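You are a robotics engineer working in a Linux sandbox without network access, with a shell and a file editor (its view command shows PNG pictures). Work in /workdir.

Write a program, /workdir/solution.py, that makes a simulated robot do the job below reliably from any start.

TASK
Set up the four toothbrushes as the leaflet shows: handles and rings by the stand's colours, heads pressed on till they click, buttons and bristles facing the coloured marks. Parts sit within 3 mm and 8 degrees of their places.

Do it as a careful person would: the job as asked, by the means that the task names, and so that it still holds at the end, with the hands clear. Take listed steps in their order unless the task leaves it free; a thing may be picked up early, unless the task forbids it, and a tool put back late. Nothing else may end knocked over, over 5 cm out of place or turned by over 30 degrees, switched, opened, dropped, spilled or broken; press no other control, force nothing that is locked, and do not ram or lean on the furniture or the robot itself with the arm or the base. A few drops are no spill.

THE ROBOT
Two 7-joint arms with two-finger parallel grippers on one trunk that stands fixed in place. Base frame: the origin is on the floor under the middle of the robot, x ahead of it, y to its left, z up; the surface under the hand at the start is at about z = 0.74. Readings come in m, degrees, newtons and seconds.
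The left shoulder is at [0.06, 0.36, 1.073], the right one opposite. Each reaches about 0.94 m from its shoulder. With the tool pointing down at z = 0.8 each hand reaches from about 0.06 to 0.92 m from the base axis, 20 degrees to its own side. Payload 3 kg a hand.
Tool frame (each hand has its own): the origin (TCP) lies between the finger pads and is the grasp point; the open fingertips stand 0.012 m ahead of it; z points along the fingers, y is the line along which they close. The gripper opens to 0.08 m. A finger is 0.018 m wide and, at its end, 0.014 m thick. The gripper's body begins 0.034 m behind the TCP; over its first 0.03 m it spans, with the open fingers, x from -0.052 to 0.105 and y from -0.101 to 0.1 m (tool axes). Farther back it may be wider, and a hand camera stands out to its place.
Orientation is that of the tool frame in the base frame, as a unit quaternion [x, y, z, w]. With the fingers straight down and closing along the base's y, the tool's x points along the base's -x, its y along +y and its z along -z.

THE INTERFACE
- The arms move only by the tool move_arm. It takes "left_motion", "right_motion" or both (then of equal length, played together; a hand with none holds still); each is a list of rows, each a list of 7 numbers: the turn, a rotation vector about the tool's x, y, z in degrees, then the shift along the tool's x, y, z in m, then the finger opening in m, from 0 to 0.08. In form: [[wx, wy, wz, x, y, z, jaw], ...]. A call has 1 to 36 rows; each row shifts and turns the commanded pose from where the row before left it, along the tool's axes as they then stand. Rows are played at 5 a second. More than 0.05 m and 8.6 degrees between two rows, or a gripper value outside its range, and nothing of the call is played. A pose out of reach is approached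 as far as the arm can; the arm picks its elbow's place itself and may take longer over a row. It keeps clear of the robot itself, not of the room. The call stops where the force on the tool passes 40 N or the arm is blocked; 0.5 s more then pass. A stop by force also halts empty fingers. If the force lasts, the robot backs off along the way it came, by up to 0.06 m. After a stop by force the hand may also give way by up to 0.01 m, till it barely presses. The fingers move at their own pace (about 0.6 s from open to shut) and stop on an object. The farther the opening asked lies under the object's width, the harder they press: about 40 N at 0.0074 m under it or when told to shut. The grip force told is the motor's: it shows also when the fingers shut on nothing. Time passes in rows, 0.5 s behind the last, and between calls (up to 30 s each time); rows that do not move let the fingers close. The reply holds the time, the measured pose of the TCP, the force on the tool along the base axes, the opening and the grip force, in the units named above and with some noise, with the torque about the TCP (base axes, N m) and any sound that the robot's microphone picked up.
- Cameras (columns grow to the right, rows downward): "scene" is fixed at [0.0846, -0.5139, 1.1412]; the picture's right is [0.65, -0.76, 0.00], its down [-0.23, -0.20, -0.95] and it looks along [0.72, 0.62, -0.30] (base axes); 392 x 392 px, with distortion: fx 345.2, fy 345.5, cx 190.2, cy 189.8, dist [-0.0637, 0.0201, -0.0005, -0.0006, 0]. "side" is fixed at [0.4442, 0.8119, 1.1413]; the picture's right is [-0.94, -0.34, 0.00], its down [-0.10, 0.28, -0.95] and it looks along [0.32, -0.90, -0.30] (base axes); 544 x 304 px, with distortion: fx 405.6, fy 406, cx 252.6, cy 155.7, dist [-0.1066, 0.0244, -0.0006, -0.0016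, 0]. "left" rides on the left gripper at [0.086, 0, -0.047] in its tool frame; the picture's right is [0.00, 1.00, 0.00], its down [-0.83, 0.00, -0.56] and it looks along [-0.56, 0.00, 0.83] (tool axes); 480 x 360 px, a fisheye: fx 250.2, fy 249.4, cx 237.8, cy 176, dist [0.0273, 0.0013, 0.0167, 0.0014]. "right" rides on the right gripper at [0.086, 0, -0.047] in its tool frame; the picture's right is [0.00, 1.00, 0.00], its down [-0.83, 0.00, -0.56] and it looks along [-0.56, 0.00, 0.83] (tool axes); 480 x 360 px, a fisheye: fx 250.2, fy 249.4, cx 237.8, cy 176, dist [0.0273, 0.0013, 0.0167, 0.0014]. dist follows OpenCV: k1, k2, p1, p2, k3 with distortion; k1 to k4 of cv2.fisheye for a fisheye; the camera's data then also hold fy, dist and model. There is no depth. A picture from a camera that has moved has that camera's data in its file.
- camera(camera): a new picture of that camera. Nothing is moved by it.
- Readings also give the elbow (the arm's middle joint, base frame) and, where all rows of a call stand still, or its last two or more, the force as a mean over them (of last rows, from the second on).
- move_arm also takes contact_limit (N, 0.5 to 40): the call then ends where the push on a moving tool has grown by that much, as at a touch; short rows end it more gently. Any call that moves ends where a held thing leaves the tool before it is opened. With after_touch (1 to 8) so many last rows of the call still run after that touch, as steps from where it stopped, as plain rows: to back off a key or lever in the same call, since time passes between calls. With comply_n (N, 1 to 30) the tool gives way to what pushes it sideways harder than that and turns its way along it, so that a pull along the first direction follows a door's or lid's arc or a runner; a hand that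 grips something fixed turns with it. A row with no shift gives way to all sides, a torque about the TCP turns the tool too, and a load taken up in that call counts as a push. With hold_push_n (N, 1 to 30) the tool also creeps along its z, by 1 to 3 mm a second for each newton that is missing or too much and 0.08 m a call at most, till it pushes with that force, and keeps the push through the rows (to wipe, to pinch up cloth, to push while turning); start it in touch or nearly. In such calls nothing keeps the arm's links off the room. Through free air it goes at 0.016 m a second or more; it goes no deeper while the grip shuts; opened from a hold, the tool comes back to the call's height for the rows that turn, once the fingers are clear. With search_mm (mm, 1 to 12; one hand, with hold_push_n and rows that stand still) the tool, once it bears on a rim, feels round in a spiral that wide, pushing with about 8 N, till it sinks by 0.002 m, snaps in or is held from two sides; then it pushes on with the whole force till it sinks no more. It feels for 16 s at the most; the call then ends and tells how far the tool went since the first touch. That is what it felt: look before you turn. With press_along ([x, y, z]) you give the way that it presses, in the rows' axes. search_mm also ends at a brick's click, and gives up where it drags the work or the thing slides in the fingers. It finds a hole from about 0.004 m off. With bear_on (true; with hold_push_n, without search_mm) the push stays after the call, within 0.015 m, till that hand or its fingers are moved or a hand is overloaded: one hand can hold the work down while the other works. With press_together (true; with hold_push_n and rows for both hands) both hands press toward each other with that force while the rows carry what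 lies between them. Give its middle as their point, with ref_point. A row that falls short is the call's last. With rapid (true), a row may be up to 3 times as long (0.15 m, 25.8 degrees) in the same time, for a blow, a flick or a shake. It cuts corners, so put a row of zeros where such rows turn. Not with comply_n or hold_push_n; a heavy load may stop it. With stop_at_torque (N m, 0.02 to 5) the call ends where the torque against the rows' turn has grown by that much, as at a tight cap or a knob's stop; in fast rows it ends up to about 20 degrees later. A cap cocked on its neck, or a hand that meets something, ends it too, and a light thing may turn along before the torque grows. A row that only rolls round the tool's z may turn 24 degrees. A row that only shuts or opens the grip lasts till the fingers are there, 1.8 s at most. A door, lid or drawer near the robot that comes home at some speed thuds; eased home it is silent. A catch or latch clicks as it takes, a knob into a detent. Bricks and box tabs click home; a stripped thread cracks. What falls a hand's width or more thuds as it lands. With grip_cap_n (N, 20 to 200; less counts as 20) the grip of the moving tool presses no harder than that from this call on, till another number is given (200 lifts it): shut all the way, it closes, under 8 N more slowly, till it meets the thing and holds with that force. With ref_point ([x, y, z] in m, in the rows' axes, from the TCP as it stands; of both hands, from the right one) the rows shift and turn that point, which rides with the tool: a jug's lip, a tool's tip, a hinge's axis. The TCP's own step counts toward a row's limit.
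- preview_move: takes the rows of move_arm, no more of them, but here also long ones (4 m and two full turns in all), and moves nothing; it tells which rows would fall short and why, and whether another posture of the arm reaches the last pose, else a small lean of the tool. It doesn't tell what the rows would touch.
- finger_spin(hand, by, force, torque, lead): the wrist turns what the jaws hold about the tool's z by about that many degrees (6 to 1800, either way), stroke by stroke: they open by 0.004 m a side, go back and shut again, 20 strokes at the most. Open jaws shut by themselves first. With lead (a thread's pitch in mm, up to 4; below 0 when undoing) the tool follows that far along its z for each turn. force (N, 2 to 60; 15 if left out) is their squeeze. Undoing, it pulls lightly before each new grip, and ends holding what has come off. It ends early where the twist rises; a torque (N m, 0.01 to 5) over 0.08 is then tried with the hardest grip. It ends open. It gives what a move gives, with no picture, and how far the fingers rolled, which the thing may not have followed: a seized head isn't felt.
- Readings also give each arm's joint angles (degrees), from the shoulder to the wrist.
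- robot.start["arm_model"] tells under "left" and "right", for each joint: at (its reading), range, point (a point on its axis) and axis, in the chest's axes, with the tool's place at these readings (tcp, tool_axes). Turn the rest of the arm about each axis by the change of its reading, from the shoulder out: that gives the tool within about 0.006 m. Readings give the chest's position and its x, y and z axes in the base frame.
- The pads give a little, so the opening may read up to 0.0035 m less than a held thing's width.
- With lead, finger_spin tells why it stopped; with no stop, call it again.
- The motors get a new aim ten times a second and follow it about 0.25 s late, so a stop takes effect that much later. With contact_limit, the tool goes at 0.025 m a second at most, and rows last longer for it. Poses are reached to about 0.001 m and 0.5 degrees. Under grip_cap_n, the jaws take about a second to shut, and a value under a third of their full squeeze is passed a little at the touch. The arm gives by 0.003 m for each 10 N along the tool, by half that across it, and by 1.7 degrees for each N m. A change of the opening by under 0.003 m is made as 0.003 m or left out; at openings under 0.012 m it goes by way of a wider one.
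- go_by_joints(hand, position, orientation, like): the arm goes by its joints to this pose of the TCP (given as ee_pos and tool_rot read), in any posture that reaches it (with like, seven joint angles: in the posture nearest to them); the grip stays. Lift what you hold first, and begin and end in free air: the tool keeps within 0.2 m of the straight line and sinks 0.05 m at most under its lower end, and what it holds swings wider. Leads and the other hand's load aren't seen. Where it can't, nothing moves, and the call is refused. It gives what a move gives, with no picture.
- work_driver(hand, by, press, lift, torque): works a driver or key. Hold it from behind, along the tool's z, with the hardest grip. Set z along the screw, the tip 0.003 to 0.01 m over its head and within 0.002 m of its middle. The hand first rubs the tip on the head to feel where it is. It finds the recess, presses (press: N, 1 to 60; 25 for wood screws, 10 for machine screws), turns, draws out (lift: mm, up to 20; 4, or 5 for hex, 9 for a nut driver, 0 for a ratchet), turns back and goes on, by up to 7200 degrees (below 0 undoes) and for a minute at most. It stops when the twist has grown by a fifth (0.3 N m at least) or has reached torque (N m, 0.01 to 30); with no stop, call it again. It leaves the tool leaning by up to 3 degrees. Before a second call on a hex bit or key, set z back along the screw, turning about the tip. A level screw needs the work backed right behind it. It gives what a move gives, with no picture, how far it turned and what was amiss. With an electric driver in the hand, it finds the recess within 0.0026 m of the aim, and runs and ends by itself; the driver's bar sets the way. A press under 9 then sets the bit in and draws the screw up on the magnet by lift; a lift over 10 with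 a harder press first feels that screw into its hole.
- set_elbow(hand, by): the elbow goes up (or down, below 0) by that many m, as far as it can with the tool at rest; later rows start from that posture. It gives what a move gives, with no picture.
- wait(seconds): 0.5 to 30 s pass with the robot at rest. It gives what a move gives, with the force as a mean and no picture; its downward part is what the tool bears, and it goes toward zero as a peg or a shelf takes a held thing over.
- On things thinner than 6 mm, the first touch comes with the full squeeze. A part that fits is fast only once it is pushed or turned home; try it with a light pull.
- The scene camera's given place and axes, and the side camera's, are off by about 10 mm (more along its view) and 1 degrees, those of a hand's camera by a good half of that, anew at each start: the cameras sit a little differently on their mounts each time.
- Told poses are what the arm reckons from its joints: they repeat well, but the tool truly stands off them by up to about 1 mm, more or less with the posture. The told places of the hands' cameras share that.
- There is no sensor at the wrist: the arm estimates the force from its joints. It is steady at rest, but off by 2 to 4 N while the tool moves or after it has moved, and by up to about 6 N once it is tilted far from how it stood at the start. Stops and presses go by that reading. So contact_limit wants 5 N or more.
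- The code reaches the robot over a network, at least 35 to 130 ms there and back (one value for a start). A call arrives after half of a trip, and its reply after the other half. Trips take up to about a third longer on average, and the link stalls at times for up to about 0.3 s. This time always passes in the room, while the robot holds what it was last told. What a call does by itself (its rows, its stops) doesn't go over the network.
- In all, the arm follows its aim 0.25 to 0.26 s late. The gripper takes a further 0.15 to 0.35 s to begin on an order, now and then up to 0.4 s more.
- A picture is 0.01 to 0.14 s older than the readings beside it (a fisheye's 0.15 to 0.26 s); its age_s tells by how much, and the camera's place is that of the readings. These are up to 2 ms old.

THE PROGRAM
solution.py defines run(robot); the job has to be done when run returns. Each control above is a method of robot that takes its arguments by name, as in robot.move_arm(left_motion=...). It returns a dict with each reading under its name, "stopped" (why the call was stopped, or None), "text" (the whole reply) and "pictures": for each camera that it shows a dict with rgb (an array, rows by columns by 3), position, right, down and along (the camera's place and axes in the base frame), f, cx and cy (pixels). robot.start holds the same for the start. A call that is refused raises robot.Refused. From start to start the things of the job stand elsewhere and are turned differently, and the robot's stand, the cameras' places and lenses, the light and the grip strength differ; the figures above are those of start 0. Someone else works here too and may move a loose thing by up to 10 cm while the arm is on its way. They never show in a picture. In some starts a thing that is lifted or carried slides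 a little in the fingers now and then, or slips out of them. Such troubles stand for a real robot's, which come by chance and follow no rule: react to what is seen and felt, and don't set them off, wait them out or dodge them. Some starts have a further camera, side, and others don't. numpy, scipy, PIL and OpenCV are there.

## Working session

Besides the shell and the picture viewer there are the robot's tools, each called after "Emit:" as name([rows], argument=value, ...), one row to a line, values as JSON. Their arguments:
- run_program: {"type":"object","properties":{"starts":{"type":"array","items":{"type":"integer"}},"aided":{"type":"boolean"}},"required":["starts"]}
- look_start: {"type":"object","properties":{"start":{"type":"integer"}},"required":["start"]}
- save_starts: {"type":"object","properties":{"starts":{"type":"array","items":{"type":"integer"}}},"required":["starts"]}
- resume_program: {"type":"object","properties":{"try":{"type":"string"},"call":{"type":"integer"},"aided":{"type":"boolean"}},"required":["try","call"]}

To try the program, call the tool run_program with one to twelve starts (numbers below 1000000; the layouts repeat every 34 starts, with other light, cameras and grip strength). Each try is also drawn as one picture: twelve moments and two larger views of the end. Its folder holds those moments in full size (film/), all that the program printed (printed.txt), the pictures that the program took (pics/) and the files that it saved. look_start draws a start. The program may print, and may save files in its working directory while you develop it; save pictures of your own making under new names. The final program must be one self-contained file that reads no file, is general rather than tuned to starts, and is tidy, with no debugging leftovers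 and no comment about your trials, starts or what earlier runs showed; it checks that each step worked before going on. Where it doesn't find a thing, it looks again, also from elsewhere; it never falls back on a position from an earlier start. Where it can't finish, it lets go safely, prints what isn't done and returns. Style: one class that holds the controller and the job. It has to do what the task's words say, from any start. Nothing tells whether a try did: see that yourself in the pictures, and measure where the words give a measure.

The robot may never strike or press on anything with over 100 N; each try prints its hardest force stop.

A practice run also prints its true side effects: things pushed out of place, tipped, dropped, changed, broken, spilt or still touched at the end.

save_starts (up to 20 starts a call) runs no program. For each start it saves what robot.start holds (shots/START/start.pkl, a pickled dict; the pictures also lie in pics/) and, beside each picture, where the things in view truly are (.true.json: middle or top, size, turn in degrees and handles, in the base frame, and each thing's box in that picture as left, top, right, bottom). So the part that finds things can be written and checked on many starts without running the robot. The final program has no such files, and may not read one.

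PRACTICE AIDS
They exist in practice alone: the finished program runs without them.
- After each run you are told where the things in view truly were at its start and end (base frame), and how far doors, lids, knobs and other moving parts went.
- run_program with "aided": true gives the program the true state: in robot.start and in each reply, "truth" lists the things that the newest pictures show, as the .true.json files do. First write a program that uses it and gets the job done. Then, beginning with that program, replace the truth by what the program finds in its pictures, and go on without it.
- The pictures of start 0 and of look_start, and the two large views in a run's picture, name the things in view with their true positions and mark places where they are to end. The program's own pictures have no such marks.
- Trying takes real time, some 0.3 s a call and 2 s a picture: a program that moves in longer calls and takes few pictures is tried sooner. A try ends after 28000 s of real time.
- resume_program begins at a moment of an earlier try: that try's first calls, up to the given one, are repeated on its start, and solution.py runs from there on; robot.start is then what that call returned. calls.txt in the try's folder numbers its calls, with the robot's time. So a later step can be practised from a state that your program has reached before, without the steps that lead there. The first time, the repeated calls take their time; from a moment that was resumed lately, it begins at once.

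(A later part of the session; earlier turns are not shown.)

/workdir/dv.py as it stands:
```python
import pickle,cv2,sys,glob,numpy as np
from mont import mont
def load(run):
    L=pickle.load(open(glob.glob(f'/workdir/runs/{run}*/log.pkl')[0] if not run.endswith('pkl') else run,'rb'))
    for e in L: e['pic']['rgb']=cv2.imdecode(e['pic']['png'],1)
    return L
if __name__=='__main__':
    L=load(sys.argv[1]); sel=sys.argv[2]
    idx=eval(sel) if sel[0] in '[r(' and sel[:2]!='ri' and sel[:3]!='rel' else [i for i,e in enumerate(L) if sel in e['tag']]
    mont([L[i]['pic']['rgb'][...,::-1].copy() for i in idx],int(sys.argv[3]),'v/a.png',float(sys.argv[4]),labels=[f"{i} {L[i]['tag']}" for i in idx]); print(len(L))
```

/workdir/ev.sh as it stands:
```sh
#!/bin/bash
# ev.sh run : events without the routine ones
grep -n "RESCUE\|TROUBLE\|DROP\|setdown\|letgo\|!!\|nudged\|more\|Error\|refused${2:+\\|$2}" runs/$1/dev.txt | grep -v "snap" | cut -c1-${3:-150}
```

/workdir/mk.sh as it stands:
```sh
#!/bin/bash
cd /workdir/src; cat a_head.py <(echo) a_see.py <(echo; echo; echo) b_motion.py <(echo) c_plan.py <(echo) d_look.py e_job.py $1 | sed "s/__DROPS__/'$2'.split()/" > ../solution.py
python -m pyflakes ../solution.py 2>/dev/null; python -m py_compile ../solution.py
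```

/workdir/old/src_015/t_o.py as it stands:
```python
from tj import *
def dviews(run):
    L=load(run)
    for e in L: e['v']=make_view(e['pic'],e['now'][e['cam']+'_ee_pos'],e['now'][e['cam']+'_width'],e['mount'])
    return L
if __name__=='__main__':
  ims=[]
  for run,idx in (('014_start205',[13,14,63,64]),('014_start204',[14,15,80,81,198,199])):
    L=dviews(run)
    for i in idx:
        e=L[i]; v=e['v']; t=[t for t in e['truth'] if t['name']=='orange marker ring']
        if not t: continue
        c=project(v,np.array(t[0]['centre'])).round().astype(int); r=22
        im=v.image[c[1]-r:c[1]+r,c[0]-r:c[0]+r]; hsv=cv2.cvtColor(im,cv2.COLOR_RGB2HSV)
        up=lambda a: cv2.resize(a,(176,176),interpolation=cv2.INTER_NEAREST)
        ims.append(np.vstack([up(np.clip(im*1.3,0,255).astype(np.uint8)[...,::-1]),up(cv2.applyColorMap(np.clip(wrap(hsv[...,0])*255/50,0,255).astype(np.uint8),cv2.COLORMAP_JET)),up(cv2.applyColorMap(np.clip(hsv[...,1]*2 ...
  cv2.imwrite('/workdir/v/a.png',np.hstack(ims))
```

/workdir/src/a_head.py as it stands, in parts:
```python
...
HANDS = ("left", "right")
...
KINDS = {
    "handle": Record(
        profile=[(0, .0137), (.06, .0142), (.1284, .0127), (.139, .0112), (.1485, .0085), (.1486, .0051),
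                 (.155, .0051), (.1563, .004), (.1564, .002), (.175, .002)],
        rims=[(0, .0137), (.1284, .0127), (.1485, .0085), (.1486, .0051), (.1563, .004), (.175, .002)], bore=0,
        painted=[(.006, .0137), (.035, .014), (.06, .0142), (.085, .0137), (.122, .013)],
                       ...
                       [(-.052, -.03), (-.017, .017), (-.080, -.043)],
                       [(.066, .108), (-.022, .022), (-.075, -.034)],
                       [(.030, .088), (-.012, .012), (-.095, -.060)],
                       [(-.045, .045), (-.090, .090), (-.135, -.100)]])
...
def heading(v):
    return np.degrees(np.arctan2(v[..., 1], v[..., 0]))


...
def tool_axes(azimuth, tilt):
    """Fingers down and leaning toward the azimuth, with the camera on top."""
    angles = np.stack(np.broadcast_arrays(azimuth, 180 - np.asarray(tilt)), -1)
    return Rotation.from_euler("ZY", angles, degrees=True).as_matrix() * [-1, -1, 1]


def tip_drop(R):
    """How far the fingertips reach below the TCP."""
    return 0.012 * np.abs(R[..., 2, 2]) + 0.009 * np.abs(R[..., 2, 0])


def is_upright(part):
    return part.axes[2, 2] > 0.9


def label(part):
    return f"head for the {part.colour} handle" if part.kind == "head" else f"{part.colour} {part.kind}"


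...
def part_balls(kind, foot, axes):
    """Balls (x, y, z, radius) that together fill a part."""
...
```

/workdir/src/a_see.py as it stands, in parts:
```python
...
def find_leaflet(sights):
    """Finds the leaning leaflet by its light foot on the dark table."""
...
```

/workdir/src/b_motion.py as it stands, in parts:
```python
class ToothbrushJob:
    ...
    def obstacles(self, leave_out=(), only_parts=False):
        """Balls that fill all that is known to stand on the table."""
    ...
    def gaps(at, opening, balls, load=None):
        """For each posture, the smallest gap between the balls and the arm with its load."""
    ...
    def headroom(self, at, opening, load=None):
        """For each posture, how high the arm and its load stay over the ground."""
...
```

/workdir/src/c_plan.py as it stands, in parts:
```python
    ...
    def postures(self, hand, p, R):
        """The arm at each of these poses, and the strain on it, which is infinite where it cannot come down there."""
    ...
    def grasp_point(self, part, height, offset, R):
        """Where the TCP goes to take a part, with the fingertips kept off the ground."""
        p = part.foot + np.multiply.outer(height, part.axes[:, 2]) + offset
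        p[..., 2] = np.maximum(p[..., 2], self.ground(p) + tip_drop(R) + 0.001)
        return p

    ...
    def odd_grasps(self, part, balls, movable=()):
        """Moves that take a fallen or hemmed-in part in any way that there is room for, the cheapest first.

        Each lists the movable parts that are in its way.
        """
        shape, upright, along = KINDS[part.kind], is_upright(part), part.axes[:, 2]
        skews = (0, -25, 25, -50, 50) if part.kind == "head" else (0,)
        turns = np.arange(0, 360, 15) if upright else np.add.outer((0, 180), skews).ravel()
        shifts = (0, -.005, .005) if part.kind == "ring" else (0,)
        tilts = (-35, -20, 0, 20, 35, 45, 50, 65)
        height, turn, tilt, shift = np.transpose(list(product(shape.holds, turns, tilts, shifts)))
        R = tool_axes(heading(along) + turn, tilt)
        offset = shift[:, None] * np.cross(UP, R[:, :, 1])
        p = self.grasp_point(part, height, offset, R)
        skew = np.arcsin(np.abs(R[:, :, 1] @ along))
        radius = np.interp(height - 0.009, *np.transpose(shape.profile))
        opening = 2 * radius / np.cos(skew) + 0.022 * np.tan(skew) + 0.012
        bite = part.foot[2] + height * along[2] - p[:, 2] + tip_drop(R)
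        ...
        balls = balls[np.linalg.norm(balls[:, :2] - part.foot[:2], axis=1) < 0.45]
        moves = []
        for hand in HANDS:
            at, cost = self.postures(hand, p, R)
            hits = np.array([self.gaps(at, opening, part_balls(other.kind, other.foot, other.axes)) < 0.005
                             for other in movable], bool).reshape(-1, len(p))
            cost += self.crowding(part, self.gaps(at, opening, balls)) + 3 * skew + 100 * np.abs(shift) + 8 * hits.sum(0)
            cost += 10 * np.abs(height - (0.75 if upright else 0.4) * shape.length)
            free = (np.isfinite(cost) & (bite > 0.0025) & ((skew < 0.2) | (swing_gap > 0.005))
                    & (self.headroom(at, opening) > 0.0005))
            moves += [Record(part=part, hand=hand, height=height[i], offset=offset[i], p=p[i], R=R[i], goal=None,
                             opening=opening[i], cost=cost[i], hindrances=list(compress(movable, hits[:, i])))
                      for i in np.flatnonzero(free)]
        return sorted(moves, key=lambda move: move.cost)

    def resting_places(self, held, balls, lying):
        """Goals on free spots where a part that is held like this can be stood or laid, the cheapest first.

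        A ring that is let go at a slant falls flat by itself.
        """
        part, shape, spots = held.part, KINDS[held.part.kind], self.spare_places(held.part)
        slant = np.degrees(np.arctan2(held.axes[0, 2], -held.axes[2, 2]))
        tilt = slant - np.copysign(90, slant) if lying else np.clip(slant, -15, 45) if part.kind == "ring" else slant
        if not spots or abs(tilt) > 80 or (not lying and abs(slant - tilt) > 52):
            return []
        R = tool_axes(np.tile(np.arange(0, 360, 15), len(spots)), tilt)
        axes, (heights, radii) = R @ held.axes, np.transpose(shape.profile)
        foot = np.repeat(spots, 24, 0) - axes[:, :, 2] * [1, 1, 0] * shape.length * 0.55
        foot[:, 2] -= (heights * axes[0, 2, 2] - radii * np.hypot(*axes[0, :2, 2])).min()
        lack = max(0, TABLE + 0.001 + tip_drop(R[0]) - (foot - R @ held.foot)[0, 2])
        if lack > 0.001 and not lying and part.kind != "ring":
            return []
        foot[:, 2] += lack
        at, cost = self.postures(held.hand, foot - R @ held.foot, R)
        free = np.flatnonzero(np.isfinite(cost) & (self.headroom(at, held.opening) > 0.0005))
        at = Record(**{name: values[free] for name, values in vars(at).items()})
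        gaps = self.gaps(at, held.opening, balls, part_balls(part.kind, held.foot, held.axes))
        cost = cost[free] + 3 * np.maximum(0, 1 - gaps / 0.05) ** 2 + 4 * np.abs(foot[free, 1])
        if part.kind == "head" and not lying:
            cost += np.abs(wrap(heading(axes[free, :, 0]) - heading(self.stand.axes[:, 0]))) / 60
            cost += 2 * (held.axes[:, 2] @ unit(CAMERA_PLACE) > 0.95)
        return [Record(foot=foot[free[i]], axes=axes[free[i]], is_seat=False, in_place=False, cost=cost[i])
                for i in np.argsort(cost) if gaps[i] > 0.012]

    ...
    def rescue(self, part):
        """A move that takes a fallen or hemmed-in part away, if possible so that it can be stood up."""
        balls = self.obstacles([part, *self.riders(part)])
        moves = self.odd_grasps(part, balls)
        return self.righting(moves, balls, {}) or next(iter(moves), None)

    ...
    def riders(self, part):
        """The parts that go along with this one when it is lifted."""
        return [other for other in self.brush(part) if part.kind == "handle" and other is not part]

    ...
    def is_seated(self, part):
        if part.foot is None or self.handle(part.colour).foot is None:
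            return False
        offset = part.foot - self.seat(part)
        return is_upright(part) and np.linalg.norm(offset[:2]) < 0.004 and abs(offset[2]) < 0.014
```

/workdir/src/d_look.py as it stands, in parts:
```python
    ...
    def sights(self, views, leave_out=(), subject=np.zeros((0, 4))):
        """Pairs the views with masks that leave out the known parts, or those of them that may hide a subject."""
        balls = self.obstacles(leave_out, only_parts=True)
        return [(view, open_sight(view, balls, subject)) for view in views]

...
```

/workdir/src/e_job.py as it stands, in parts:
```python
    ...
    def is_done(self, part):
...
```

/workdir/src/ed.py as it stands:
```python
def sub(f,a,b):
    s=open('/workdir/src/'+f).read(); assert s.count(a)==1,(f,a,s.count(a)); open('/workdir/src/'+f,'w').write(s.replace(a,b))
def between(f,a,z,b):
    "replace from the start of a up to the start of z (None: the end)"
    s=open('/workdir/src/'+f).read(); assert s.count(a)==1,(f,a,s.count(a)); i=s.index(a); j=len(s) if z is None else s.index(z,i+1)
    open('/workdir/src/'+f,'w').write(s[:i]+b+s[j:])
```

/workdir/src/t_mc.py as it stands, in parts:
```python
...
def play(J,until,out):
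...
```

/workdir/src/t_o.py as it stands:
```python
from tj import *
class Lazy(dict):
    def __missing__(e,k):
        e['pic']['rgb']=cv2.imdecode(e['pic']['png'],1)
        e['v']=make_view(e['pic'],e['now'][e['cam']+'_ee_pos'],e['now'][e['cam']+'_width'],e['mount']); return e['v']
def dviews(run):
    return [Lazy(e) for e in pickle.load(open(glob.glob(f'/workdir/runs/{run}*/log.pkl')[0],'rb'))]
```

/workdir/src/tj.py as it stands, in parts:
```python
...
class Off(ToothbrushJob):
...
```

Emit:
run_program(starts=[222], aided=true)

```text
start 222: the program ran to its end; ended at 235 s after 133 calls; force stops 0; side effects: none; picture: runs/021_start222/film.png
truly, at the start (base frame, m): blue toothbrush handle middle [0.717, 0.282, 0.828], turned -56.0 degrees; blue marker ring middle [0.695, -0.25, 0.768], turned -79.0 degrees; green toothbrush handle middle [0.837, 0.35, 0.828], turned -120.0 degrees; green marker ring middle [0.675, -0.152, 0.768], turned -79.0 degrees; pink toothbrush handle middle [0.734, 0.392, 0.828], turned -74.0 degrees; pink marker ring middle [0.705, -0.299, 0.768], turned -79.0 degrees; orange toothbrush handle middle [0.689, 0.175, 0.828], turned -137.0 degrees; orange marker ring middle [0.685, -0.201, 0.768], turned -79.0 degrees; brush head middle [0.728, -0.141, 0.79], turned -99.0 degrees; brush head middle [0.738, -0.191, 0.79], turned -64.0 degrees; brush head middle [0.748, -0.24, 0.79], turned -79.0 degrees; brush head middle [0.758, -0.289, 0.79], turned -49.0 degrees; brush head board middle [0.717, -0.22, 0.754], turned -79.0 degrees; toothbrush charging stand middle [0.778, 0.05, 0.755], turned -90.0 degrees; leaflet middle [0.977, -0.03, 0.873], turned -98.0 degrees
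truly, at the end (base frame, m): blue toothbrush handle middle [0.717, 0.282, 0.828], turned -56.0 degrees; blue marker ring middle [0.695, -0.25, 0.768], turned -79.0 degrees; green toothbrush handle middle [0.837, 0.35, 0.828], turned -120.0 degrees; green marker ring middle [0.675, -0.152, 0.768], turned -79.0 degrees; pink toothbrush handle middle [0.734, 0.392, 0.828], turned -74.0 degrees; pink marker ring middle [0.705, -0.299, 0.768], turned -79.0 degrees; orange toothbrush handle middle [0.689, 0.175, 0.828], turned -137.0 degrees; orange marker ring middle [0.685, -0.201, 0.768], turned -79.0 degrees; brush head middle [0.728, -0.141, 0.79], turned -99.0 degrees; brush head middle [0.738, -0.191, 0.79], turned -64.0 degrees; brush head middle [0.748, -0.24, 0.79], turned -79.0 degrees; brush head middle [0.758, -0.289, 0.79], turned -49.0 degrees
0 320 model 0.0120 tips 0.0120 z 0.0120 [0.5, 0.1, 0.1] [0.0, 0.05, -0.07] True
-25 50 model 0.0148 tips 0.0147 z 0.0146 [0.1, 1.3, -0.2] [-0.26, -0.02, 0.09] True
-35 50 model 0.0341 tips 0.0150 z 0.0151 [1.3, 0.8, 0.9] [-0.07, 0.01, 0.0] True
-45 260 model 0.0523 tips 0.0148 z 0.0313 [-0.4, -0.8, 4.2] [-0.28, 0.22, 0.05] False
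-55 310 model 0.0690 tips 0.0143 z 0.0497 [-0.4, -0.5, 1.1] [-0.05, -0.06, 0.13] True
-65 310 model 0.0835 tips 0.0132 z 0.0691 [-0.2, 0.7, 1.4] [-0.02, -0.11, 0.15] True
-80 150 model 0.1005 tips 0.0109 z 0.0946 [1.8, -1.5, 2.1] [-0.14, -0.16, -0.01] True
50 280 model 0.0146 tips 0.0146 z 0.0145 [1.5, 0.6, 1.6] [-0.12, -0.01, -0.09] True
57 280 model 0.0202 tips 0.0141 z 0.0186 [2.0, 0.1, 0.2] [-0.24, 0.06, -0.06] True
65 280 model 0.0290 tips 0.0132 z 0.0275 [2.6, -1.1, 1.0] [-0.2, 0.01, -0.22] True
75 none
85 none
Not done: blue handle, green handle, pink handle, orange handle, blue ring, green ring, pink ring, orange ring, head for the orange handle, head for the pink handle, head for the blue handle, head for the green handle.
moves 0 []
```

```bash
cd /workdir/src && python - <<'EOF'
from ed import *
sub('a_head.py','''                       [(.066, .108), (-.022, .022), (-.075, -.034)],
''','''                       [(.066, .098), (-.022, .022), (-.075, -.044)],
                       [(.066, .108), (-.022, .022), (-.085, -.057)],
''')
sub('c_plan.py','tilts = (-35, -20, 0, 20, 35, 45, 50, 65)','tilts = (-45, -30, -15, 0, 20, 35, 45, 50, 65)')
sub('c_plan.py','np.clip(slant, -15, 45)','np.clip(slant, -30, 45)')
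EOF
rm -f /tmp/f_*.pkl
(timeout 570 python t_mc.py head 'range(0,17)' 0 > /tmp/a.txt 2>&1 & timeout 570 python t_mc.py head 'range(17,34)' 0 > /tmp/b.txt 2>&1; wait; cat /tmp/a.txt /tmp/b.txt)
```

```text
1 FAIL b [-0.012 -0.066  0.007] hd -166 ohe> ghe> phe> 4s
7 FAIL o [ 0.064  0.187 -0.023] hd 100  1s
9 FAIL b [-0.028  0.163 -0.023] hd -50 phe> ghe> 3s
10 FAIL p [-0.     0.116  0.007] hd -24 bhe> NOWAYDOWN 2s
13 17
33 FAIL p [-0.005  0.118  0.007] hd -24 ohe> 1s
16 17
```

```bash
cd /workdir && python - <<'EOF'
import glob,re
tot={}; n=0
for f in sorted(glob.glob('runs/*/dev.txt')):
    L=open(f).read().split('\n'); shut=None; picks=0; ev=[]
    for i,l in enumerate(L):
        if 'MOVE' in l: mv=l
        if ' shut ' in l: shut=i; picks+=1
        if 'DROP' in l: shut=None
        if ('slipped' in l and 'TROUBLE' in l) and shut is not None:
            ev.append(f"{mv[9:24]} +{int(l[:4])-int(L[shut][:4])}s after {[x.split()[2] if x.split()[1].isdigit() else x.split()[1] for x in L[shut+1:i]]}"); shut=None
    if ev: print(f[5:-8],picks,ev)
    n+=picks
print(n)
EOF
```

```text
016_start211 17 [" green handle l +11s after ['hold']"]
017_start214 13 [" orange head ri +8s after ['hold', '!!', '!!']"]
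017_start215 12 [" orange ring ri +2s after ['!!']"]
019_start217 19 [" orange handle  +16s after ['hold', '!!', '!!']"]
019_start218 12 [" green handle l +3s after ['!!']"]
020_start222 15 [" pink head righ +19s after ['hold', 'setdown', 'hold', 'hold', '!!']"]
317
```

```bash
cd /workdir && ./mk.sh z_dev.py "ring head handle" && cd src && (timeout 2400 python t_mc.py handle 'range(34)' 0 > /tmp/mc_handle.txt 2>&1 &) ; sleep 1
```

```text
(no output)
```

Emit:
run_program(starts=[223,224,225,226,227], aided=true)

```text
start 223: the program ran to its end; ended at 1948 s after 1153 calls; force stops 0; side effects: none; picture: runs/022_start223/film.png
truly, at the start (base frame, m): blue toothbrush handle middle [0.637, 0.277, 0.828], turned -45.0 degrees; blue marker ring middle [0.68, -0.326, 0.768], turned -63.0 degrees; green toothbrush handle middle [0.869, 0.272, 0.828], turned -147.0 degrees; green marker ring middle [0.635, -0.236, 0.768], turned -63.0 degrees; pink toothbrush handle middle [0.705, 0.28, 0.828], turned -62.0 degrees; pink marker ring middle [0.702, -0.371, 0.768], turned -63.0 degrees; orange toothbrush handle middle [0.669, 0.2, 0.828], turned -122.0 degrees; orange marker ring middle [0.657, -0.281, 0.768], turned -63.0 degrees; brush head middle [0.683, -0.212, 0.79], turned -83.0 degrees; brush head middle [0.706, -0.257, 0.79], turned -48.0 degrees; brush head middle [0.728, -0.302, 0.79], turned -63.0 degrees; brush head middle [0.751, -0.347, 0.79], turned -33.0 degrees; brush head board middle [0.694, -0.291, 0.754], turned -63.0 degrees; toothbrush charging stand middle [0.778, 0.05, 0.755], turned -90.0 degrees
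truly, at the end (base frame, m): blue toothbrush handle middle [0.786, 0.136, 0.836], turned -91.0 degrees; blue marker ring middle [0.758, 0.017, 0.774], turned -63.0 degrees; green toothbrush handle middle [0.786, 0.079, 0.835], turned -91.0 degrees; green marker ring middle [0.786, 0.079, 0.9], turned -39.0 degrees; pink toothbrush handle middle [0.787, 0.021, 0.835], turned -91.0 degrees; pink marker ring middle [0.787, 0.021, 0.9], turned -69.0 degrees; orange toothbrush handle middle [0.786, -0.037, 0.835], turned -89.0 degrees; orange marker ring middle [0.786, -0.037, 0.9], turned -54.0 degrees; brush head middle [0.683, -0.211, 0.79], turned -83.0 degrees; brush head middle [0.784, 0.079, 0.94], turned -92.0 degrees; brush head middle [0.785, 0.021, 0.94], turned -92.0 degrees; brush head middle [0.785, -0.037, 0.94], turned -88.0 degrees
Looking again: the green handle has slipped out of the fingers.
Looking again: the blue ring has slipped out of the fingers.
Looking again: the blue ring is not to be seen or not to be reached.
Looking again: the blue ring is not to be seen or not to be reached.
Looking again: the blue ring is not where it was.
Looking again: the blue ring is not to be seen or not to be reached.
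Looking again: the blue ring is not to be seen or not to be reached.
Not done: blue ring, head for the blue handle.
moves 17 ['TROUBLE the green handle has slipped out of the fingers', 'TROUBLE the blue ring has slipped out of the fingers', 'TROUBLE the blue ring is not to be seen or not to be reached', 'TROUBLE the blue ring is not to be seen or not to be reached', 'TROUBLE the blue ring is not where it was', 'TROUBLE the blue ring is not to be seen or not to be reached', 'TROUBLE the blue ring is not to be seen or not to be reached']

start 224: the program ran to its end; ended at 1743 s after 1083 calls; force stops 0; side effects: none; picture: runs/022_start224/film.png
truly, at the start (base frame, m): blue toothbrush handle middle [0.683, 0.241, 0.828], turned -78.0 degrees; blue marker ring middle [0.702, -0.255, 0.768], turned -91.0 degrees; green toothbrush handle middle [0.82, 0.343, 0.828], turned -96.0 degrees; green marker ring middle [0.704, -0.155, 0.768], turned -91.0 degrees; pink toothbrush handle middle [0.717, 0.352, 0.828], turned -107.0 degrees; pink marker ring middle [0.701, -0.305, 0.768], turned -91.0 degrees; orange toothbrush handle middle [0.724, 0.295, 0.828], turned -96.0 degrees; orange marker ring middle [0.703, -0.205, 0.768], turned -91.0 degrees; brush head middle [0.758, -0.156, 0.79], turned -111.0 degrees; brush head middle [0.757, -0.207, 0.79], turned -76.0 degrees; brush head middle [0.756, -0.256, 0.79], turned -91.0 degrees; brush head middle [0.756, -0.307, 0.79], turned -61.0 degrees; brush head board middle [0.731, -0.231, 0.754], turned -91.0 degrees; toothbrush charging stand middle [0.778, 0.05, 0.755], turned -90.0 degrees
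truly, at the end (base frame, m): blue toothbrush handle middle [0.786, 0.136, 0.835], turned -92.0 degrees; blue marker ring middle [0.787, 0.136, 0.9], turned -61.0 degrees; green toothbrush handle middle [0.786, 0.079, 0.835], turned -91.0 degrees; green marker ring middle [0.786, 0.079, 0.9], turned -52.0 degrees; pink toothbrush handle middle [0.843, 0.145, 0.754], turned -6.0 degrees; pink marker ring middle [0.747, -0.3, 0.768], turned -70.0 degrees; orange toothbrush handle middle [0.786, -0.036, 0.835], turned -89.0 degrees; orange marker ring middle [0.786, -0.036, 0.9], turned -51.0 degrees; brush head middle [0.785, 0.136, 0.94], turned -91.0 degrees; brush head middle [0.785, 0.079, 0.94], turned -91.0 degrees; brush head middle [0.776, -0.233, 0.79], turned -50.0 degrees; brush head middle [0.784, -0.036, 0.94], turned -90.0 degrees
Looking again: the pink handle has slipped out of the fingers.
Looking again: the pink handle is not to be seen or not to be reached.
Looking again: the pink handle is not to be seen or not to be reached.
Looking again: the pink handle is not to be seen or not to be reached.
Looking again: the pink handle is not to be seen or not to be reached.
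Looking again: the pink handle is not to be seen or not to be reached.
Looking again: the orange ring has slipped out of the fingers.
Looking again: the head for the green handle has slipped out of the fingers.
Not done: pink handle, pink ring, head for the pink handle.
moves 15 ['TROUBLE the pink handle has slipped out of the fingers', 'TROUBLE the pink handle is not to be seen or not to be reached', 'TROUBLE the pink handle is not to be seen or not to be reached', 'TROUBLE the pink handle is not to be seen or not to be reached', 'TROUBLE the pink handle is not to be seen or not to be reached', 'TROUBLE the pink handle is not to be seen or not to be reached', 'TROUBLE the orange ring has slipped out of the fingers', 'TROUBLE the head for the green handle has slipped out of the fing']

start 225: the program ran to its end; ended at 1636 s after 1082 calls; force stops 0; side effects: none; picture: runs/022_start225/film.png
truly, at the start (base frame, m): blue toothbrush handle middle [0.659, 0.291, 0.828], turned -26.0 degrees; blue marker ring middle [0.682, -0.251, 0.768], turned -102.0 degrees; green toothbrush handle middle [0.932, 0.411, 0.828], turned -120.0 degrees; green marker ring middle [0.702, -0.153, 0.768], turned -102.0 degrees; pink toothbrush handle middle [0.843, 0.464, 0.828], turned -101.0 degrees; pink marker ring middle [0.672, -0.3, 0.768], turned -102.0 degrees; orange toothbrush handle middle [0.771, 0.346, 0.828], turned -79.0 degrees; orange marker ring middle [0.692, -0.202, 0.768], turned -102.0 degrees; brush head middle [0.755, -0.164, 0.79], turned -122.0 degrees; brush head middle [0.745, -0.214, 0.79], turned -87.0 degrees; brush head middle [0.735, -0.262, 0.79], turned -102.0 degrees; brush head middle [0.725, -0.312, 0.79], turned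 -72.0 degrees; brush head board middle [0.714, -0.233, 0.754], turned -102.0 degrees
truly, at the end (base frame, m): blue toothbrush handle middle [0.836, 0.187, 0.835], turned -90.0 degrees; blue marker ring middle [0.836, 0.187, 0.9], turned -95.0 degrees; green toothbrush handle middle [0.836, 0.128, 0.835], turned -90.0 degrees; green marker ring middle [0.837, 0.128, 0.9], turned -97.0 degrees; pink toothbrush handle middle [0.837, 0.071, 0.835], turned -90.0 degrees; pink marker ring middle [0.837, 0.071, 0.9], turned -114.0 degrees; orange toothbrush handle middle [0.835, 0.013, 0.836], turned -90.0 degrees; orange marker ring middle [0.816, -0.015, 0.774], turned -102.0 degrees; brush head middle [0.835, 0.128, 0.94], turned -90.0 degrees; brush head middle [0.835, 0.071, 0.94], turned -90.0 degrees; brush head middle [0.835, 0.187, 0.94], turned -90.0 degrees; brush head middle [0.725, -0.312, 0.79], turned -72.0 degrees
Looking again: the orange handle has slipped out of the fingers.
Looking again: the orange ring has slipped out of the fingers.
Looking again: the orange ring is not to be seen or not to be reached.
Looking again: the orange ring is not to be seen or not to be reached.
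Looking again: the orange ring is not to be seen or not to be reached.
Looking again: the orange ring is not to be seen or not to be reached.
Looking again: the orange ring is not to be seen or not to be reached.
Looking again: the head for the blue handle has slipped out of the fingers.
Not done: orange ring, head for the orange handle.
moves 16 ['TROUBLE the orange handle has slipped out of the fingers', 'TROUBLE the orange ring has slipped out of the fingers', 'TROUBLE the orange ring is not to be seen or not to be reached', 'TROUBLE the orange ring is not to be seen or not to be reached', 'TROUBLE the orange ring is not to be seen or not to be reached', 'TROUBLE the orange ring is not to be seen or not to be reached', 'TROUBLE the orange ring is not to be seen or not to be reached', 'TROUBLE the head for the blue handle has slipped out of the finge']

start 226: the program ran to its end; ended at 2117 s after 1327 calls; force stops 0; side effects: none; picture: runs/022_start226/film.png
truly, at the start (base frame, m): blue toothbrush handle middle [0.8, 0.3, 0.828], turned -89.0 degrees; blue marker ring middle [0.723, -0.288, 0.768], turned -113.0 degrees; green toothbrush handle middle [0.961, 0.233, 0.828], turned -116.0 degrees; green marker ring middle [0.762, -0.196, 0.768], turned -113.0 degrees; pink toothbrush handle middle [0.674, 0.344, 0.828], turned -73.0 degrees; pink marker ring middle [0.703, -0.334, 0.768], turned -113.0 degrees; orange toothbrush handle middle [0.755, 0.22, 0.828], turned -124.0 degrees; orange marker ring middle [0.742, -0.242, 0.768], turned -113.0 degrees; brush head middle [0.812, -0.216, 0.79], turned -133.0 degrees; brush head middle [0.792, -0.263, 0.79], turned -98.0 degrees; brush head middle [0.773, -0.309, 0.79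], turned -113.0 degrees; brush head middle [0.753, -0.356, 0.79], turned -83.0 degrees; brush head board middle [0.758, -0.276, 0.754], turned -113.0 degrees
truly, at the end (base frame, m): blue toothbrush handle middle [0.836, 0.086, 0.835], turned -90.0 degrees; blue marker ring middle [0.836, 0.086, 0.9], turned -59.0 degrees; green toothbrush handle middle [0.961, 0.257, 0.754], turned 156.0 degrees; green marker ring middle [0.762, -0.196, 0.768], turned -113.0 degrees; pink toothbrush handle middle [0.836, -0.029, 0.835], turned -91.0 degrees; pink marker ring middle [0.836, -0.029, 0.9], turned -122.0 degrees; orange toothbrush handle middle [0.837, -0.087, 0.835], turned -88.0 degrees; orange marker ring middle [0.836, -0.087, 0.9], turned -88.0 degrees; brush head middle [0.812, -0.217, 0.79], turned -126.0 degrees; brush head middle [0.834, -0.029, 0.94], turned -90.0 degrees; brush head middle [0.835, -0.087, 0.94], turned -92.0 degrees; brush head middle [0.835, 0.086, 0.94], turned -90.0 degrees
Looking again: the green handle has slipped out of the fingers.
Looking again: the green handle is not to be seen or not to be reached.
Looking again: the green handle is not to be seen or not to be reached.
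Looking again: the green handle is not to be seen or not to be reached.
Looking again: the green handle is not to be seen or not to be reached.
Looking again: the green handle is not to be seen or not to be reached.
Looking again: the orange ring has slipped out of the fingers.
Looking again: the head for the orange handle has slipped out of the fingers.
Not done: green handle, green ring, head for the green handle.
moves 19 ['TROUBLE the green handle has slipped out of the fingers', 'TROUBLE the green handle is not to be seen or not to be reached', 'TROUBLE the green handle is not to be seen or not to be reached', 'TROUBLE the green handle is not to be seen or not to be reached', 'TROUBLE the green handle is not to be seen or not to be reached', 'TROUBLE the green handle is not to be seen or not to be reached', 'TROUBLE the orange ring has slipped out of the fingers', 'TROUBLE the head for the orange handle has slipped out of the fin']

start 227: the program ran to its end; ended at 1236 s after 851 calls; force stops 0; side effects: none; picture: runs/022_start227/film.png
truly, at the start (base frame, m): blue toothbrush handle middle [0.67, 0.149, 0.828], turned -31.0 degrees; blue marker ring middle [0.682, -0.225, 0.768], turned -90.0 degrees; green toothbrush handle middle [0.79, 0.364, 0.828], turned -137.0 degrees; green marker ring middle [0.681, -0.125, 0.768], turned -90.0 degrees; pink toothbrush handle middle [0.721, 0.331, 0.828], turned -116.0 degrees; pink marker ring middle [0.682, -0.275, 0.768], turned -90.0 degrees; orange toothbrush handle middle [0.752, 0.223, 0.828], turned -135.0 degrees; orange marker ring middle [0.682, -0.175, 0.768], turned -90.0 degrees; brush head middle [0.736, -0.124, 0.79], turned -110.0 degrees; brush head middle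 [0.736, -0.175, 0.79], turned -75.0 degrees; brush head middle [0.736, -0.225, 0.79], turned -90.0 degrees; brush head middle [0.737, -0.275, 0.79], turned -60.0 degrees; brush head board middle [0.71, -0.2, 0.754], turned -90.0 degrees
truly, at the end (base frame, m): blue toothbrush handle middle [0.836, 0.137, 0.835], turned -90.0 degrees; blue marker ring middle [0.836, 0.137, 0.9], turned -89.0 degrees; green toothbrush handle middle [0.837, 0.079, 0.835], turned -90.0 degrees; green marker ring middle [0.837, 0.079, 0.9], turned -66.0 degrees; pink toothbrush handle middle [0.837, 0.021, 0.835], turned -90.0 degrees; pink marker ring middle [0.836, 0.021, 0.9], turned -95.0 degrees; orange toothbrush handle middle [0.837, -0.038, 0.835], turned -90.0 degrees; orange marker ring middle [0.837, -0.037, 0.9], turned -54.0 degrees; brush head middle [0.834, 0.137, 0.94], turned -89.0 degrees; brush head middle [0.835, 0.021, 0.94], turned -90.0 degrees; brush head middle [0.835, -0.038, 0.94], turned -90.0 degrees; brush head middle [0.835, 0.079, 0.94], turned -90.0 degrees
Looking again: the blue handle has slipped out of the fingers.
Looking again: the orange handle has slipped out of the fingers.
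Looking again: the blue ring has slipped out of the fingers.
Looking again: the head for the orange handle has slipped out of the fingers.
All four toothbrushes are set up.
moves 18 ['TROUBLE the blue handle has slipped out of the fingers', 'TROUBLE the orange handle has slipped out of the fingers', 'TROUBLE the blue ring has slipped out of the fingers', 'TROUBLE the head for the orange handle has slipped out of the fin']
```

```bash
cd /workdir && cat /tmp/mc_handle.txt; echo == 223; ./ev.sh 022_start223 "locate blue ring" 140 | head -40; echo == 225; ./ev.sh 022_start225 "locate orange ring" 140 | sed -n 1,26p; echo == 224;  ./ev.sh 022_start224 "locate pink handle" 140 | head -14; echo == 226;  ./ev.sh 022_start226 "locate green handle" 140 | head -12
```

```text
1 FAIL b [-0.063 -0.135 -0.016] hd 147 gha> pha> oha> 3s
27 FAIL g [-0.087 -0.333 -0.016] hd 72  0s
32 34
== 223
15:  91   15 locate blue ring 11 0.60 [0.679 -0.325 0.764] sup 0.60 paint 0.53 hd 0 up 1.00
48: 186 DROP handle [0.83 0.182 0.949]
49: 190 TROUBLE the green handle has slipped out of the fingers
62: 275   39 locate blue ring 9 0.62 [0.679 -0.324 0.764] sup 0.62 paint 0.56 hd 0 up 1.00
100: 381 MOVE blue handle left tilt -45 az 75 h 0.1340 RESCUE open 0.038 cost 1.2 up 1.00 [0.786 0.137 0.748]
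106: 405   setdown [0.628 0.11 0.74] up 1.00 cost 0.8
109: 417   letgo [0.6266 0.1096 0.7402] up 1.00 z 0.8735 F [-2.2 1.3 3.0] w 0.0248
120: 501   73 locate blue ring 9 0.66 [0.68 -0.325 0.764] sup 0.66 paint 0.50 hd 0 up 1.00
137: 501 MOVE green handle left tilt 20 az 68 h 0.0150 RESCUE open 0.040 cost 1.5 up 0.00 [0.836 0.192 0.753]
143: 535   setdown [0.543 -0.023 0.756] up 0.00 cost 1.0
146: 557   letgo [0.5433 -0.0233 0.7551] up -0.00 z 0.7552 F [0.6 2.0 2.2] w 0.0272
157: 646   91 locate blue ring 9 0.64 [0.679 -0.325 0.764] sup 0.64 paint 0.55 hd 0 up 1.00
177: 670 MOVE green handle left tilt -15 az -29 h 0.0750 RESCUE open 0.040 cost 1.4 up 0.01 [0.539 -0.024 0.754]
183: 705   setdown [0.627 -0.01 0.74] up 1.00 cost 1.0
186: 725   letgo [0.6267 -0.0105 0.7405] up 1.00 z 0.8156 F [-0.3 -0.1 -3.0] w 0.0272
195: 798   110 locate blue ring 9 0.65 [0.68 -0.325 0.764] sup 0.65 paint 0.47 hd 0 up 1.00
285:1092 DROP ring [0.757 0.019 0.971]
286:1093    !! heard: thud
287:1096 TROUBLE the blue ring has slipped out of the fingers
308:1167   166 locate blue ring 11 0.00
309:1167   166 locate blue ring 6 0.00
310:1197   169 locate blue ring 11 0.00
311:1197   169 locate blue ring 6 0.83 [0.758 0.017 0.768] sup 0.83 paint 0.67 hd 0 up 1.00
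313:1197 TROUBLE the blue ring is not to be seen or not to be reached
322:1268   179 locate blue ring 12 0.00
323:1268   179 locate blue ring 6 0.00
324:1291   182 locate blue ring 11 0.00
325:1291   182 locate blue ring 6 0.86 [0.757 0.017 0.769] sup 0.86 paint 0.68 hd 0 up 1.00
340:1291 TROUBLE the blue ring is not to be seen or not to be reached
349:1375   192 locate blue ring 12 0.00
350:1375   192 locate blue ring 6 0.00
351:1399   195 locate blue ring 11 0.00
352:1399   195 locate blue ring 6 0.86 [0.757 0.017 0.77] sup 0.86 paint 0.69 hd 0 up 1.00
367:1399 MOVE blue ring right tilt -45 az -180 h 0.0040 RESCUE open 0.029 cost 2.4 up 1.00 [0.757 0.017 0.77]
371:1437 TROUBLE the blue ring is not where it was
380:1515   208 locate blue ring 12 0.00
381:1515   208 locate blue ring 6 0.00
382:1539   211 locate blue ring 11 0.00
383:1539   211 locate blue ring 6 0.82 [0.758 0.017 0.769] sup 0.82 paint 0.70 hd 0 up 1.00
398:1539 TROUBLE the blue ring is not to be seen or not to be reached
== 225
36: 169   27 locate orange ring 8 0.70 [0.691 -0.203 0.764] sup 0.70 paint 0.77 hd 0 up 1.00
88: 339 DROP handle [0.771 0.347 0.904]
89: 343 TROUBLE the orange handle has slipped out of the fingers
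105: 424   67 locate orange ring 6 0.72 [0.692 -0.203 0.764] sup 0.72 paint 0.81 hd 0 up 1.00
111: 424 MOVE orange handle left tilt -15 az 68 h 0.0750 RESCUE open 0.040 cost 0.8 up 0.00 [0.774 0.353 0.754]
117: 446   setdown [0.677 0.039 0.74] up 1.00 cost 1.1
120: 473   letgo [0.6773 0.0386 0.7402] up 1.00 z 0.815 F [-2.1 -1.4 2.6] w 0.0272
132: 543   83 locate orange ring 9 0.69 [0.692 -0.203 0.764] sup 0.69 paint 0.78 hd 0 up 1.00
196: 728 DROP ring [0.817 -0.016 0.971]
197: 729    !! heard: thud
198: 732 TROUBLE the orange ring has slipped out of the fingers
214: 800   128 locate orange ring 10 0.00 [0.67 -0.299 0.764] sup 0.39 paint 0.00 hd 0 up 1.00
215: 800   128 locate orange ring 8 0.01 [0.754 -0.273 0.74] sup 0.27 paint 0.01 hd 0 up 1.00
216: 800   128 locate orange ring 4 0.00
217: 822   131 locate orange ring 10 0.01 [0.832 0.011 0.902] sup 0.36 paint 0.01 hd 180 up 1.00
218: 822   131 locate orange ring 8 0.85 [0.816 -0.016 0.769] sup 0.85 paint 0.93 hd 0 up 1.00
232: 866 TROUBLE the orange ring is not to be seen or not to be reached
244: 933   149 locate orange ring 12 0.28 [0.832 0.007 0.907] sup 0.42 paint 0.17 hd -180 up 1.00
245: 933   149 locate orange ring 8 0.00
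246: 951   152 locate orange ring 11 0.11 [0.831 0.007 0.908] sup 0.37 paint 0.08 hd -180 up 1.00
247: 951   152 locate orange ring 8 0.85 [0.816 -0.016 0.769] sup 0.85 paint 0.94 hd 0 up 1.00
253: 951 TROUBLE the orange ring is not to be seen or not to be reached
265:1024   162 locate orange ring 12 0.01 [0.831 0.012 0.902] sup 0.39 paint 0.01 hd -180 up 1.00
266:1024   162 locate orange ring 8 0.00
267:1041   165 locate orange ring 11 0.01 [0.836 0.018 0.908] sup 0.32 paint 0.01 hd -180 up 1.00
268:1041   165 locate orange ring 8 0.84 [0.816 -0.016 0.769] sup 0.84 paint 0.93 hd 0 up 1.00
== 224
9:  67   13 locate pink handle 1 0.02 [0.779 0.024 0.747] sup 0.20 paint 0.03 hd -178 up 1.00
10:  67   13 locate pink handle 4 0.65 [0.717 0.352 0.74] sup 0.65 paint 0.43 hd 8 up 1.00
34: 126 DROP handle [0.774 0.076 1.07]
35: 127    !! heard: thud
36: 129 TROUBLE the pink handle has slipped out of the fingers
43: 167   25 locate pink handle 1 0.09 [0.777 0.021 0.748] sup 0.33 paint 0.07 hd -180 up 1.00
44: 167   25 locate pink handle 4 0.42 [0.832 0.14 0.74] sup 0.42 paint 0.48 hd -0 up 1.00
45: 167   25 locate pink handle 8 0.97 [0.836 0.057 0.752] sup 0.97 paint 0.91 hd 172 up 0.01
46: 184   27 locate pink handle 1 0.06 [0.778 0.021 0.747] sup 0.26 paint 0.06 hd 179 up 1.00
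47: 184   27 locate pink handle 4 0.31 [0.836 0.171 0.74] sup 0.31 paint 0.37 hd 0 up 1.00
48: 184   27 locate pink handle 8 0.90 [0.836 0.058 0.753] sup 0.90 paint 0.94 hd 174 up 0.01
94: 340 TROUBLE the pink handle is not to be seen or not to be reached
99: 393   61 locate pink handle 1 0.88 [0.836 0.057 0.753] sup 0.88 paint 0.87 hd 174 up 0.01
100: 399   62 locate pink handle 1 0.09 [0.781 0.02 0.748] sup 0.25 paint 0.09 hd 179 up 1.00
== 226
6:  68   13 locate green handle 1 0.01 [0.827 0.025 0.747] sup 0.17 paint 0.01 hd 173 up 1.00
7:  68   13 locate green handle 4 0.72 [0.96 0.233 0.74] sup 0.72 paint 0.76 hd 0 up 1.00
34: 127 DROP handle [0.919 0.164 0.999]
35: 128    !! heard: thud
36: 131 TROUBLE the green handle has slipped out of the fingers
43: 171   25 locate green handle 1 0.02 [0.836 0.027 0.748] sup 0.18 paint 0.03 hd 180 up 1.00
44: 171   25 locate green handle 4 0.19 [0.921 0.194 0.74] sup 0.20 paint 0.24 hd -0 up 1.00
45: 171   25 locate green handle 8 0.84 [0.925 0.176 0.751] sup 0.84 paint 0.88 hd 143 up 0.02
46: 177   25 locate green handle 1 0.02 [0.836 0.027 0.748] sup 0.18 paint 0.03 hd 180 up 1.00
47: 177   25 locate green handle 4 0.19 [0.921 0.194 0.74] sup 0.20 paint 0.24 hd -0 up 1.00
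48: 177   25 locate green handle 8 0.84 [0.925 0.176 0.751] sup 0.84 paint 0.88 hd 143 up 0.02
94: 330 TROUBLE the green handle is not to be seen or not to be reached
```

```bash
cd /workdir/src && cat > t_st.py <<'EOF'
from t_o import *
def state(run,i):
    L=dviews(run); J=Off(); J.stand,J.board,J.parts,J.held=pickle.loads(L[i]['state']); J.held=None
    J.leaflet=find_leaflet(J.sights([L[k]['v'] for k in range(14)])); J.inspected=set(KINDS); J.inspect=lambda:None
    return J
def get(J,n): return next(p for p in J.parts if label(p)==n)
def why(self,part,balls):
    shape, upright, along = KINDS[part.kind], is_upright(part), part.axes[:, 2]
    turns = np.arange(0, 360, 15) if upright else np.add.outer((0, 180), (0,-25,25,-50,50)).ravel()
    height, turn, tilt = np.transpose(list(product(shape.holds, turns, (-45,-30,-15, 0, 20, 35, 45, 50, 65))))
    R = tool_axes(heading(along) + turn, tilt); p = self.grasp_point(part, height, 0, R)
    skew = np.arcsin(np.abs(R[:, :, 1] @ along)); radius = np.interp(height - 0.009, *np.transpose(shape.profile))
    opening = 2 * radius / np.cos(skew) + 0.022 * np.tan(skew) + 0.012
    bite = part.foot[2] + height * along[2] - p[:, 2] + tip_drop(R); own=part_balls(part.kind, part.foot, part.axes)
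    for hand in HANDS:
        at,cost=self.postures(hand,p,R); g=self.gaps(at,opening,balls); g2=self.gaps(at,opening,own); hr=self.headroom(at,opening)
        ok=np.isfinite(cost)&(bite>.0025); k=ok&(hr>.0005)&(g2>.0015)
        print('  ',hand,'reach',np.isfinite(cost).sum(),'bite',ok.sum(),'room',(ok&(hr>.0005)).sum(),'own',k.sum(),'all',(k&(g>.0015)).sum(),[(height[i],int(turn[i]),int(tilt[i]),round(g[i],4)) for i in np.flatnonzero(k)[np.argsort(-g[k])[:4]]])
if __name__=='__main__':
  for run,i,n in [('022_start223',170,'blue ring'),('022_start225',153,'orange ring'),('022_start224',54,'pink handle'),('022_start226',52,'green handle')]:
    J=state(run,i); p=get(J,n); print(run,p.foot,p.axes[:,2],'leaflet',J.leaflet and J.leaflet.top)
    why(J,p,J.obstacles([p]))
    movable=[o for o in J.parts if o is not p and o.foot is not None and (o.kind=='handle' or not J.is_seated(o)) and all(r.kind=='ring' for r in J.riders(o))]
    balls=J.obstacles([p,*movable,*chain(*map(J.riders,movable))]); ms=J.odd_grasps(p,balls,movable)
    print('  clearing',len(ms),[([label(h) for h in m.hindrances],round(m.cost,1)) for m in ms[:6]], {label(h):bool(J.rescue(h)) for m in ms[:6] for h in m.hindrances})
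    why(J,p,balls)
EOF
timeout 500 python t_st.py
```

```text
022_start223 [0.7579 0.0168 0.7684] [0. 0. 1.] leaflet [ 1.0257 -0.0327  0.8711]
   left reach 93 bite 0 room 0 own 0 all 0 []
   right reach 88 bite 0 room 0 own 0 all 0 []
  clearing 0 [] {}
   left reach 93 bite 0 room 0 own 0 all 0 []
   right reach 88 bite 0 room 0 own 0 all 0 []
022_start225 [ 0.8159 -0.0157  0.7691] [0. 0. 1.] leaflet [1.017  0.0263 0.8711]
   left reach 49 bite 0 room 0 own 0 all 0 []
   right reach 59 bite 0 room 0 own 0 all 0 []
  clearing 0 [] {}
   left reach 49 bite 0 room 0 own 0 all 0 []
   right reach 59 bite 0 room 0 own 0 all 0 []
022_start224 [0.8358 0.0575 0.7531] [0.0922 0.9957 0.0065] leaflet [0.9647 0.153  0.8711]
   left reach 114 bite 114 room 7 own 7 all 0 [(0.134, 25, -30, -0.0097), (0.134, 130, -15, -0.0146), (0.122, -25, 20, -0.0209), (0.134, -25, 20, -0.0212)]
   right reach 0 bite 0 room 0 own 0 all 0 []
  clearing 0 [] {}
   left reach 114 bite 114 room 7 own 7 all 4 [(0.122, -50, 20, 0.0073), (0.134, -50, 20, 0.0057), (0.122, 130, -15, 0.0041), (0.134, 130, -15, 0.0017)]
   right reach 0 bite 0 room 0 own 0 all 0 []
022_start226 [0.9254 0.1765 0.7515] [0.4013 0.9158 0.0166] leaflet None
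   left reach 0 bite 0 room 0 own 0 all 0 []
   right reach 0 bite 0 room 0 own 0 all 0 []
  clearing 0 [] {}
   left reach 0 bite 0 room 0 own 0 all 0 []
   right reach 0 bite 0 room 0 own 0 all 0 []
```

```bash
cd /workdir/src && python - <<'EOF'
from ed import *
sub('c_plan.py','(bite > 0.0025)','(bite > 0)')
EOF
sed -n 367,371p ../runs/022_start223/dev.txt | cut -c1-150; sed -i 's/bite>.0025/bite>0/' t_st.py; cat > t_st2.py <<'EOF'
from t_st import *
from t_mc import play
for run,i,n in [('022_start223',170,'blue ring'),('022_start225',153,'orange ring')]:
    J=state(run,i); p=get(J,n); p.setbacks=0; out=[]
    m=J.rescue(p); print(m and (m.hand,m.R[:,2],m.R[:,0],m.cost,m.offset))
    print(play(J,lambda:J.is_done(p),out),out)
EOF
timeout 500 python t_st2.py; cd ..; python dv.py runs/022_start223/log.pkl '[167,168,169,196,197,198]' 3 0.9
```

```text
1399 MOVE blue ring right tilt -45 az -180 h 0.0040 RESCUE open 0.029 cost 2.4 up 1.00 [0.757 0.017 0.77]
1424   196 examine sup 0.72 d [-0.1 2.1 0.0] rot  err [-0.9 2.0 -0.3] 
1427   197 examine sup 0.64 d [-0.0 -0.6 0.0] rot  err [-0.9 1.4 -0.3] 
1437   198 examine sup 0.18 d [-0.5 -3.7 0.0] rot  err [-1.4 -2.3 -0.3] 
1437 TROUBLE the blue ring is not where it was
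('left', array([ 0.683 ,  0.183 , -0.7071]), array([-0.683 , -0.183 , -0.7071]), 2.1565353903251205, array([-0., -0.,  0.]))
True ['bri^2', 'bri>']
('right', array([ 0.5   ,  0.5   , -0.7071]), array([-0.5   , -0.5   , -0.7071]), 2.036220820181409, array([-0., -0.,  0.]))
True ['ori^2', 'ori>']
263
```

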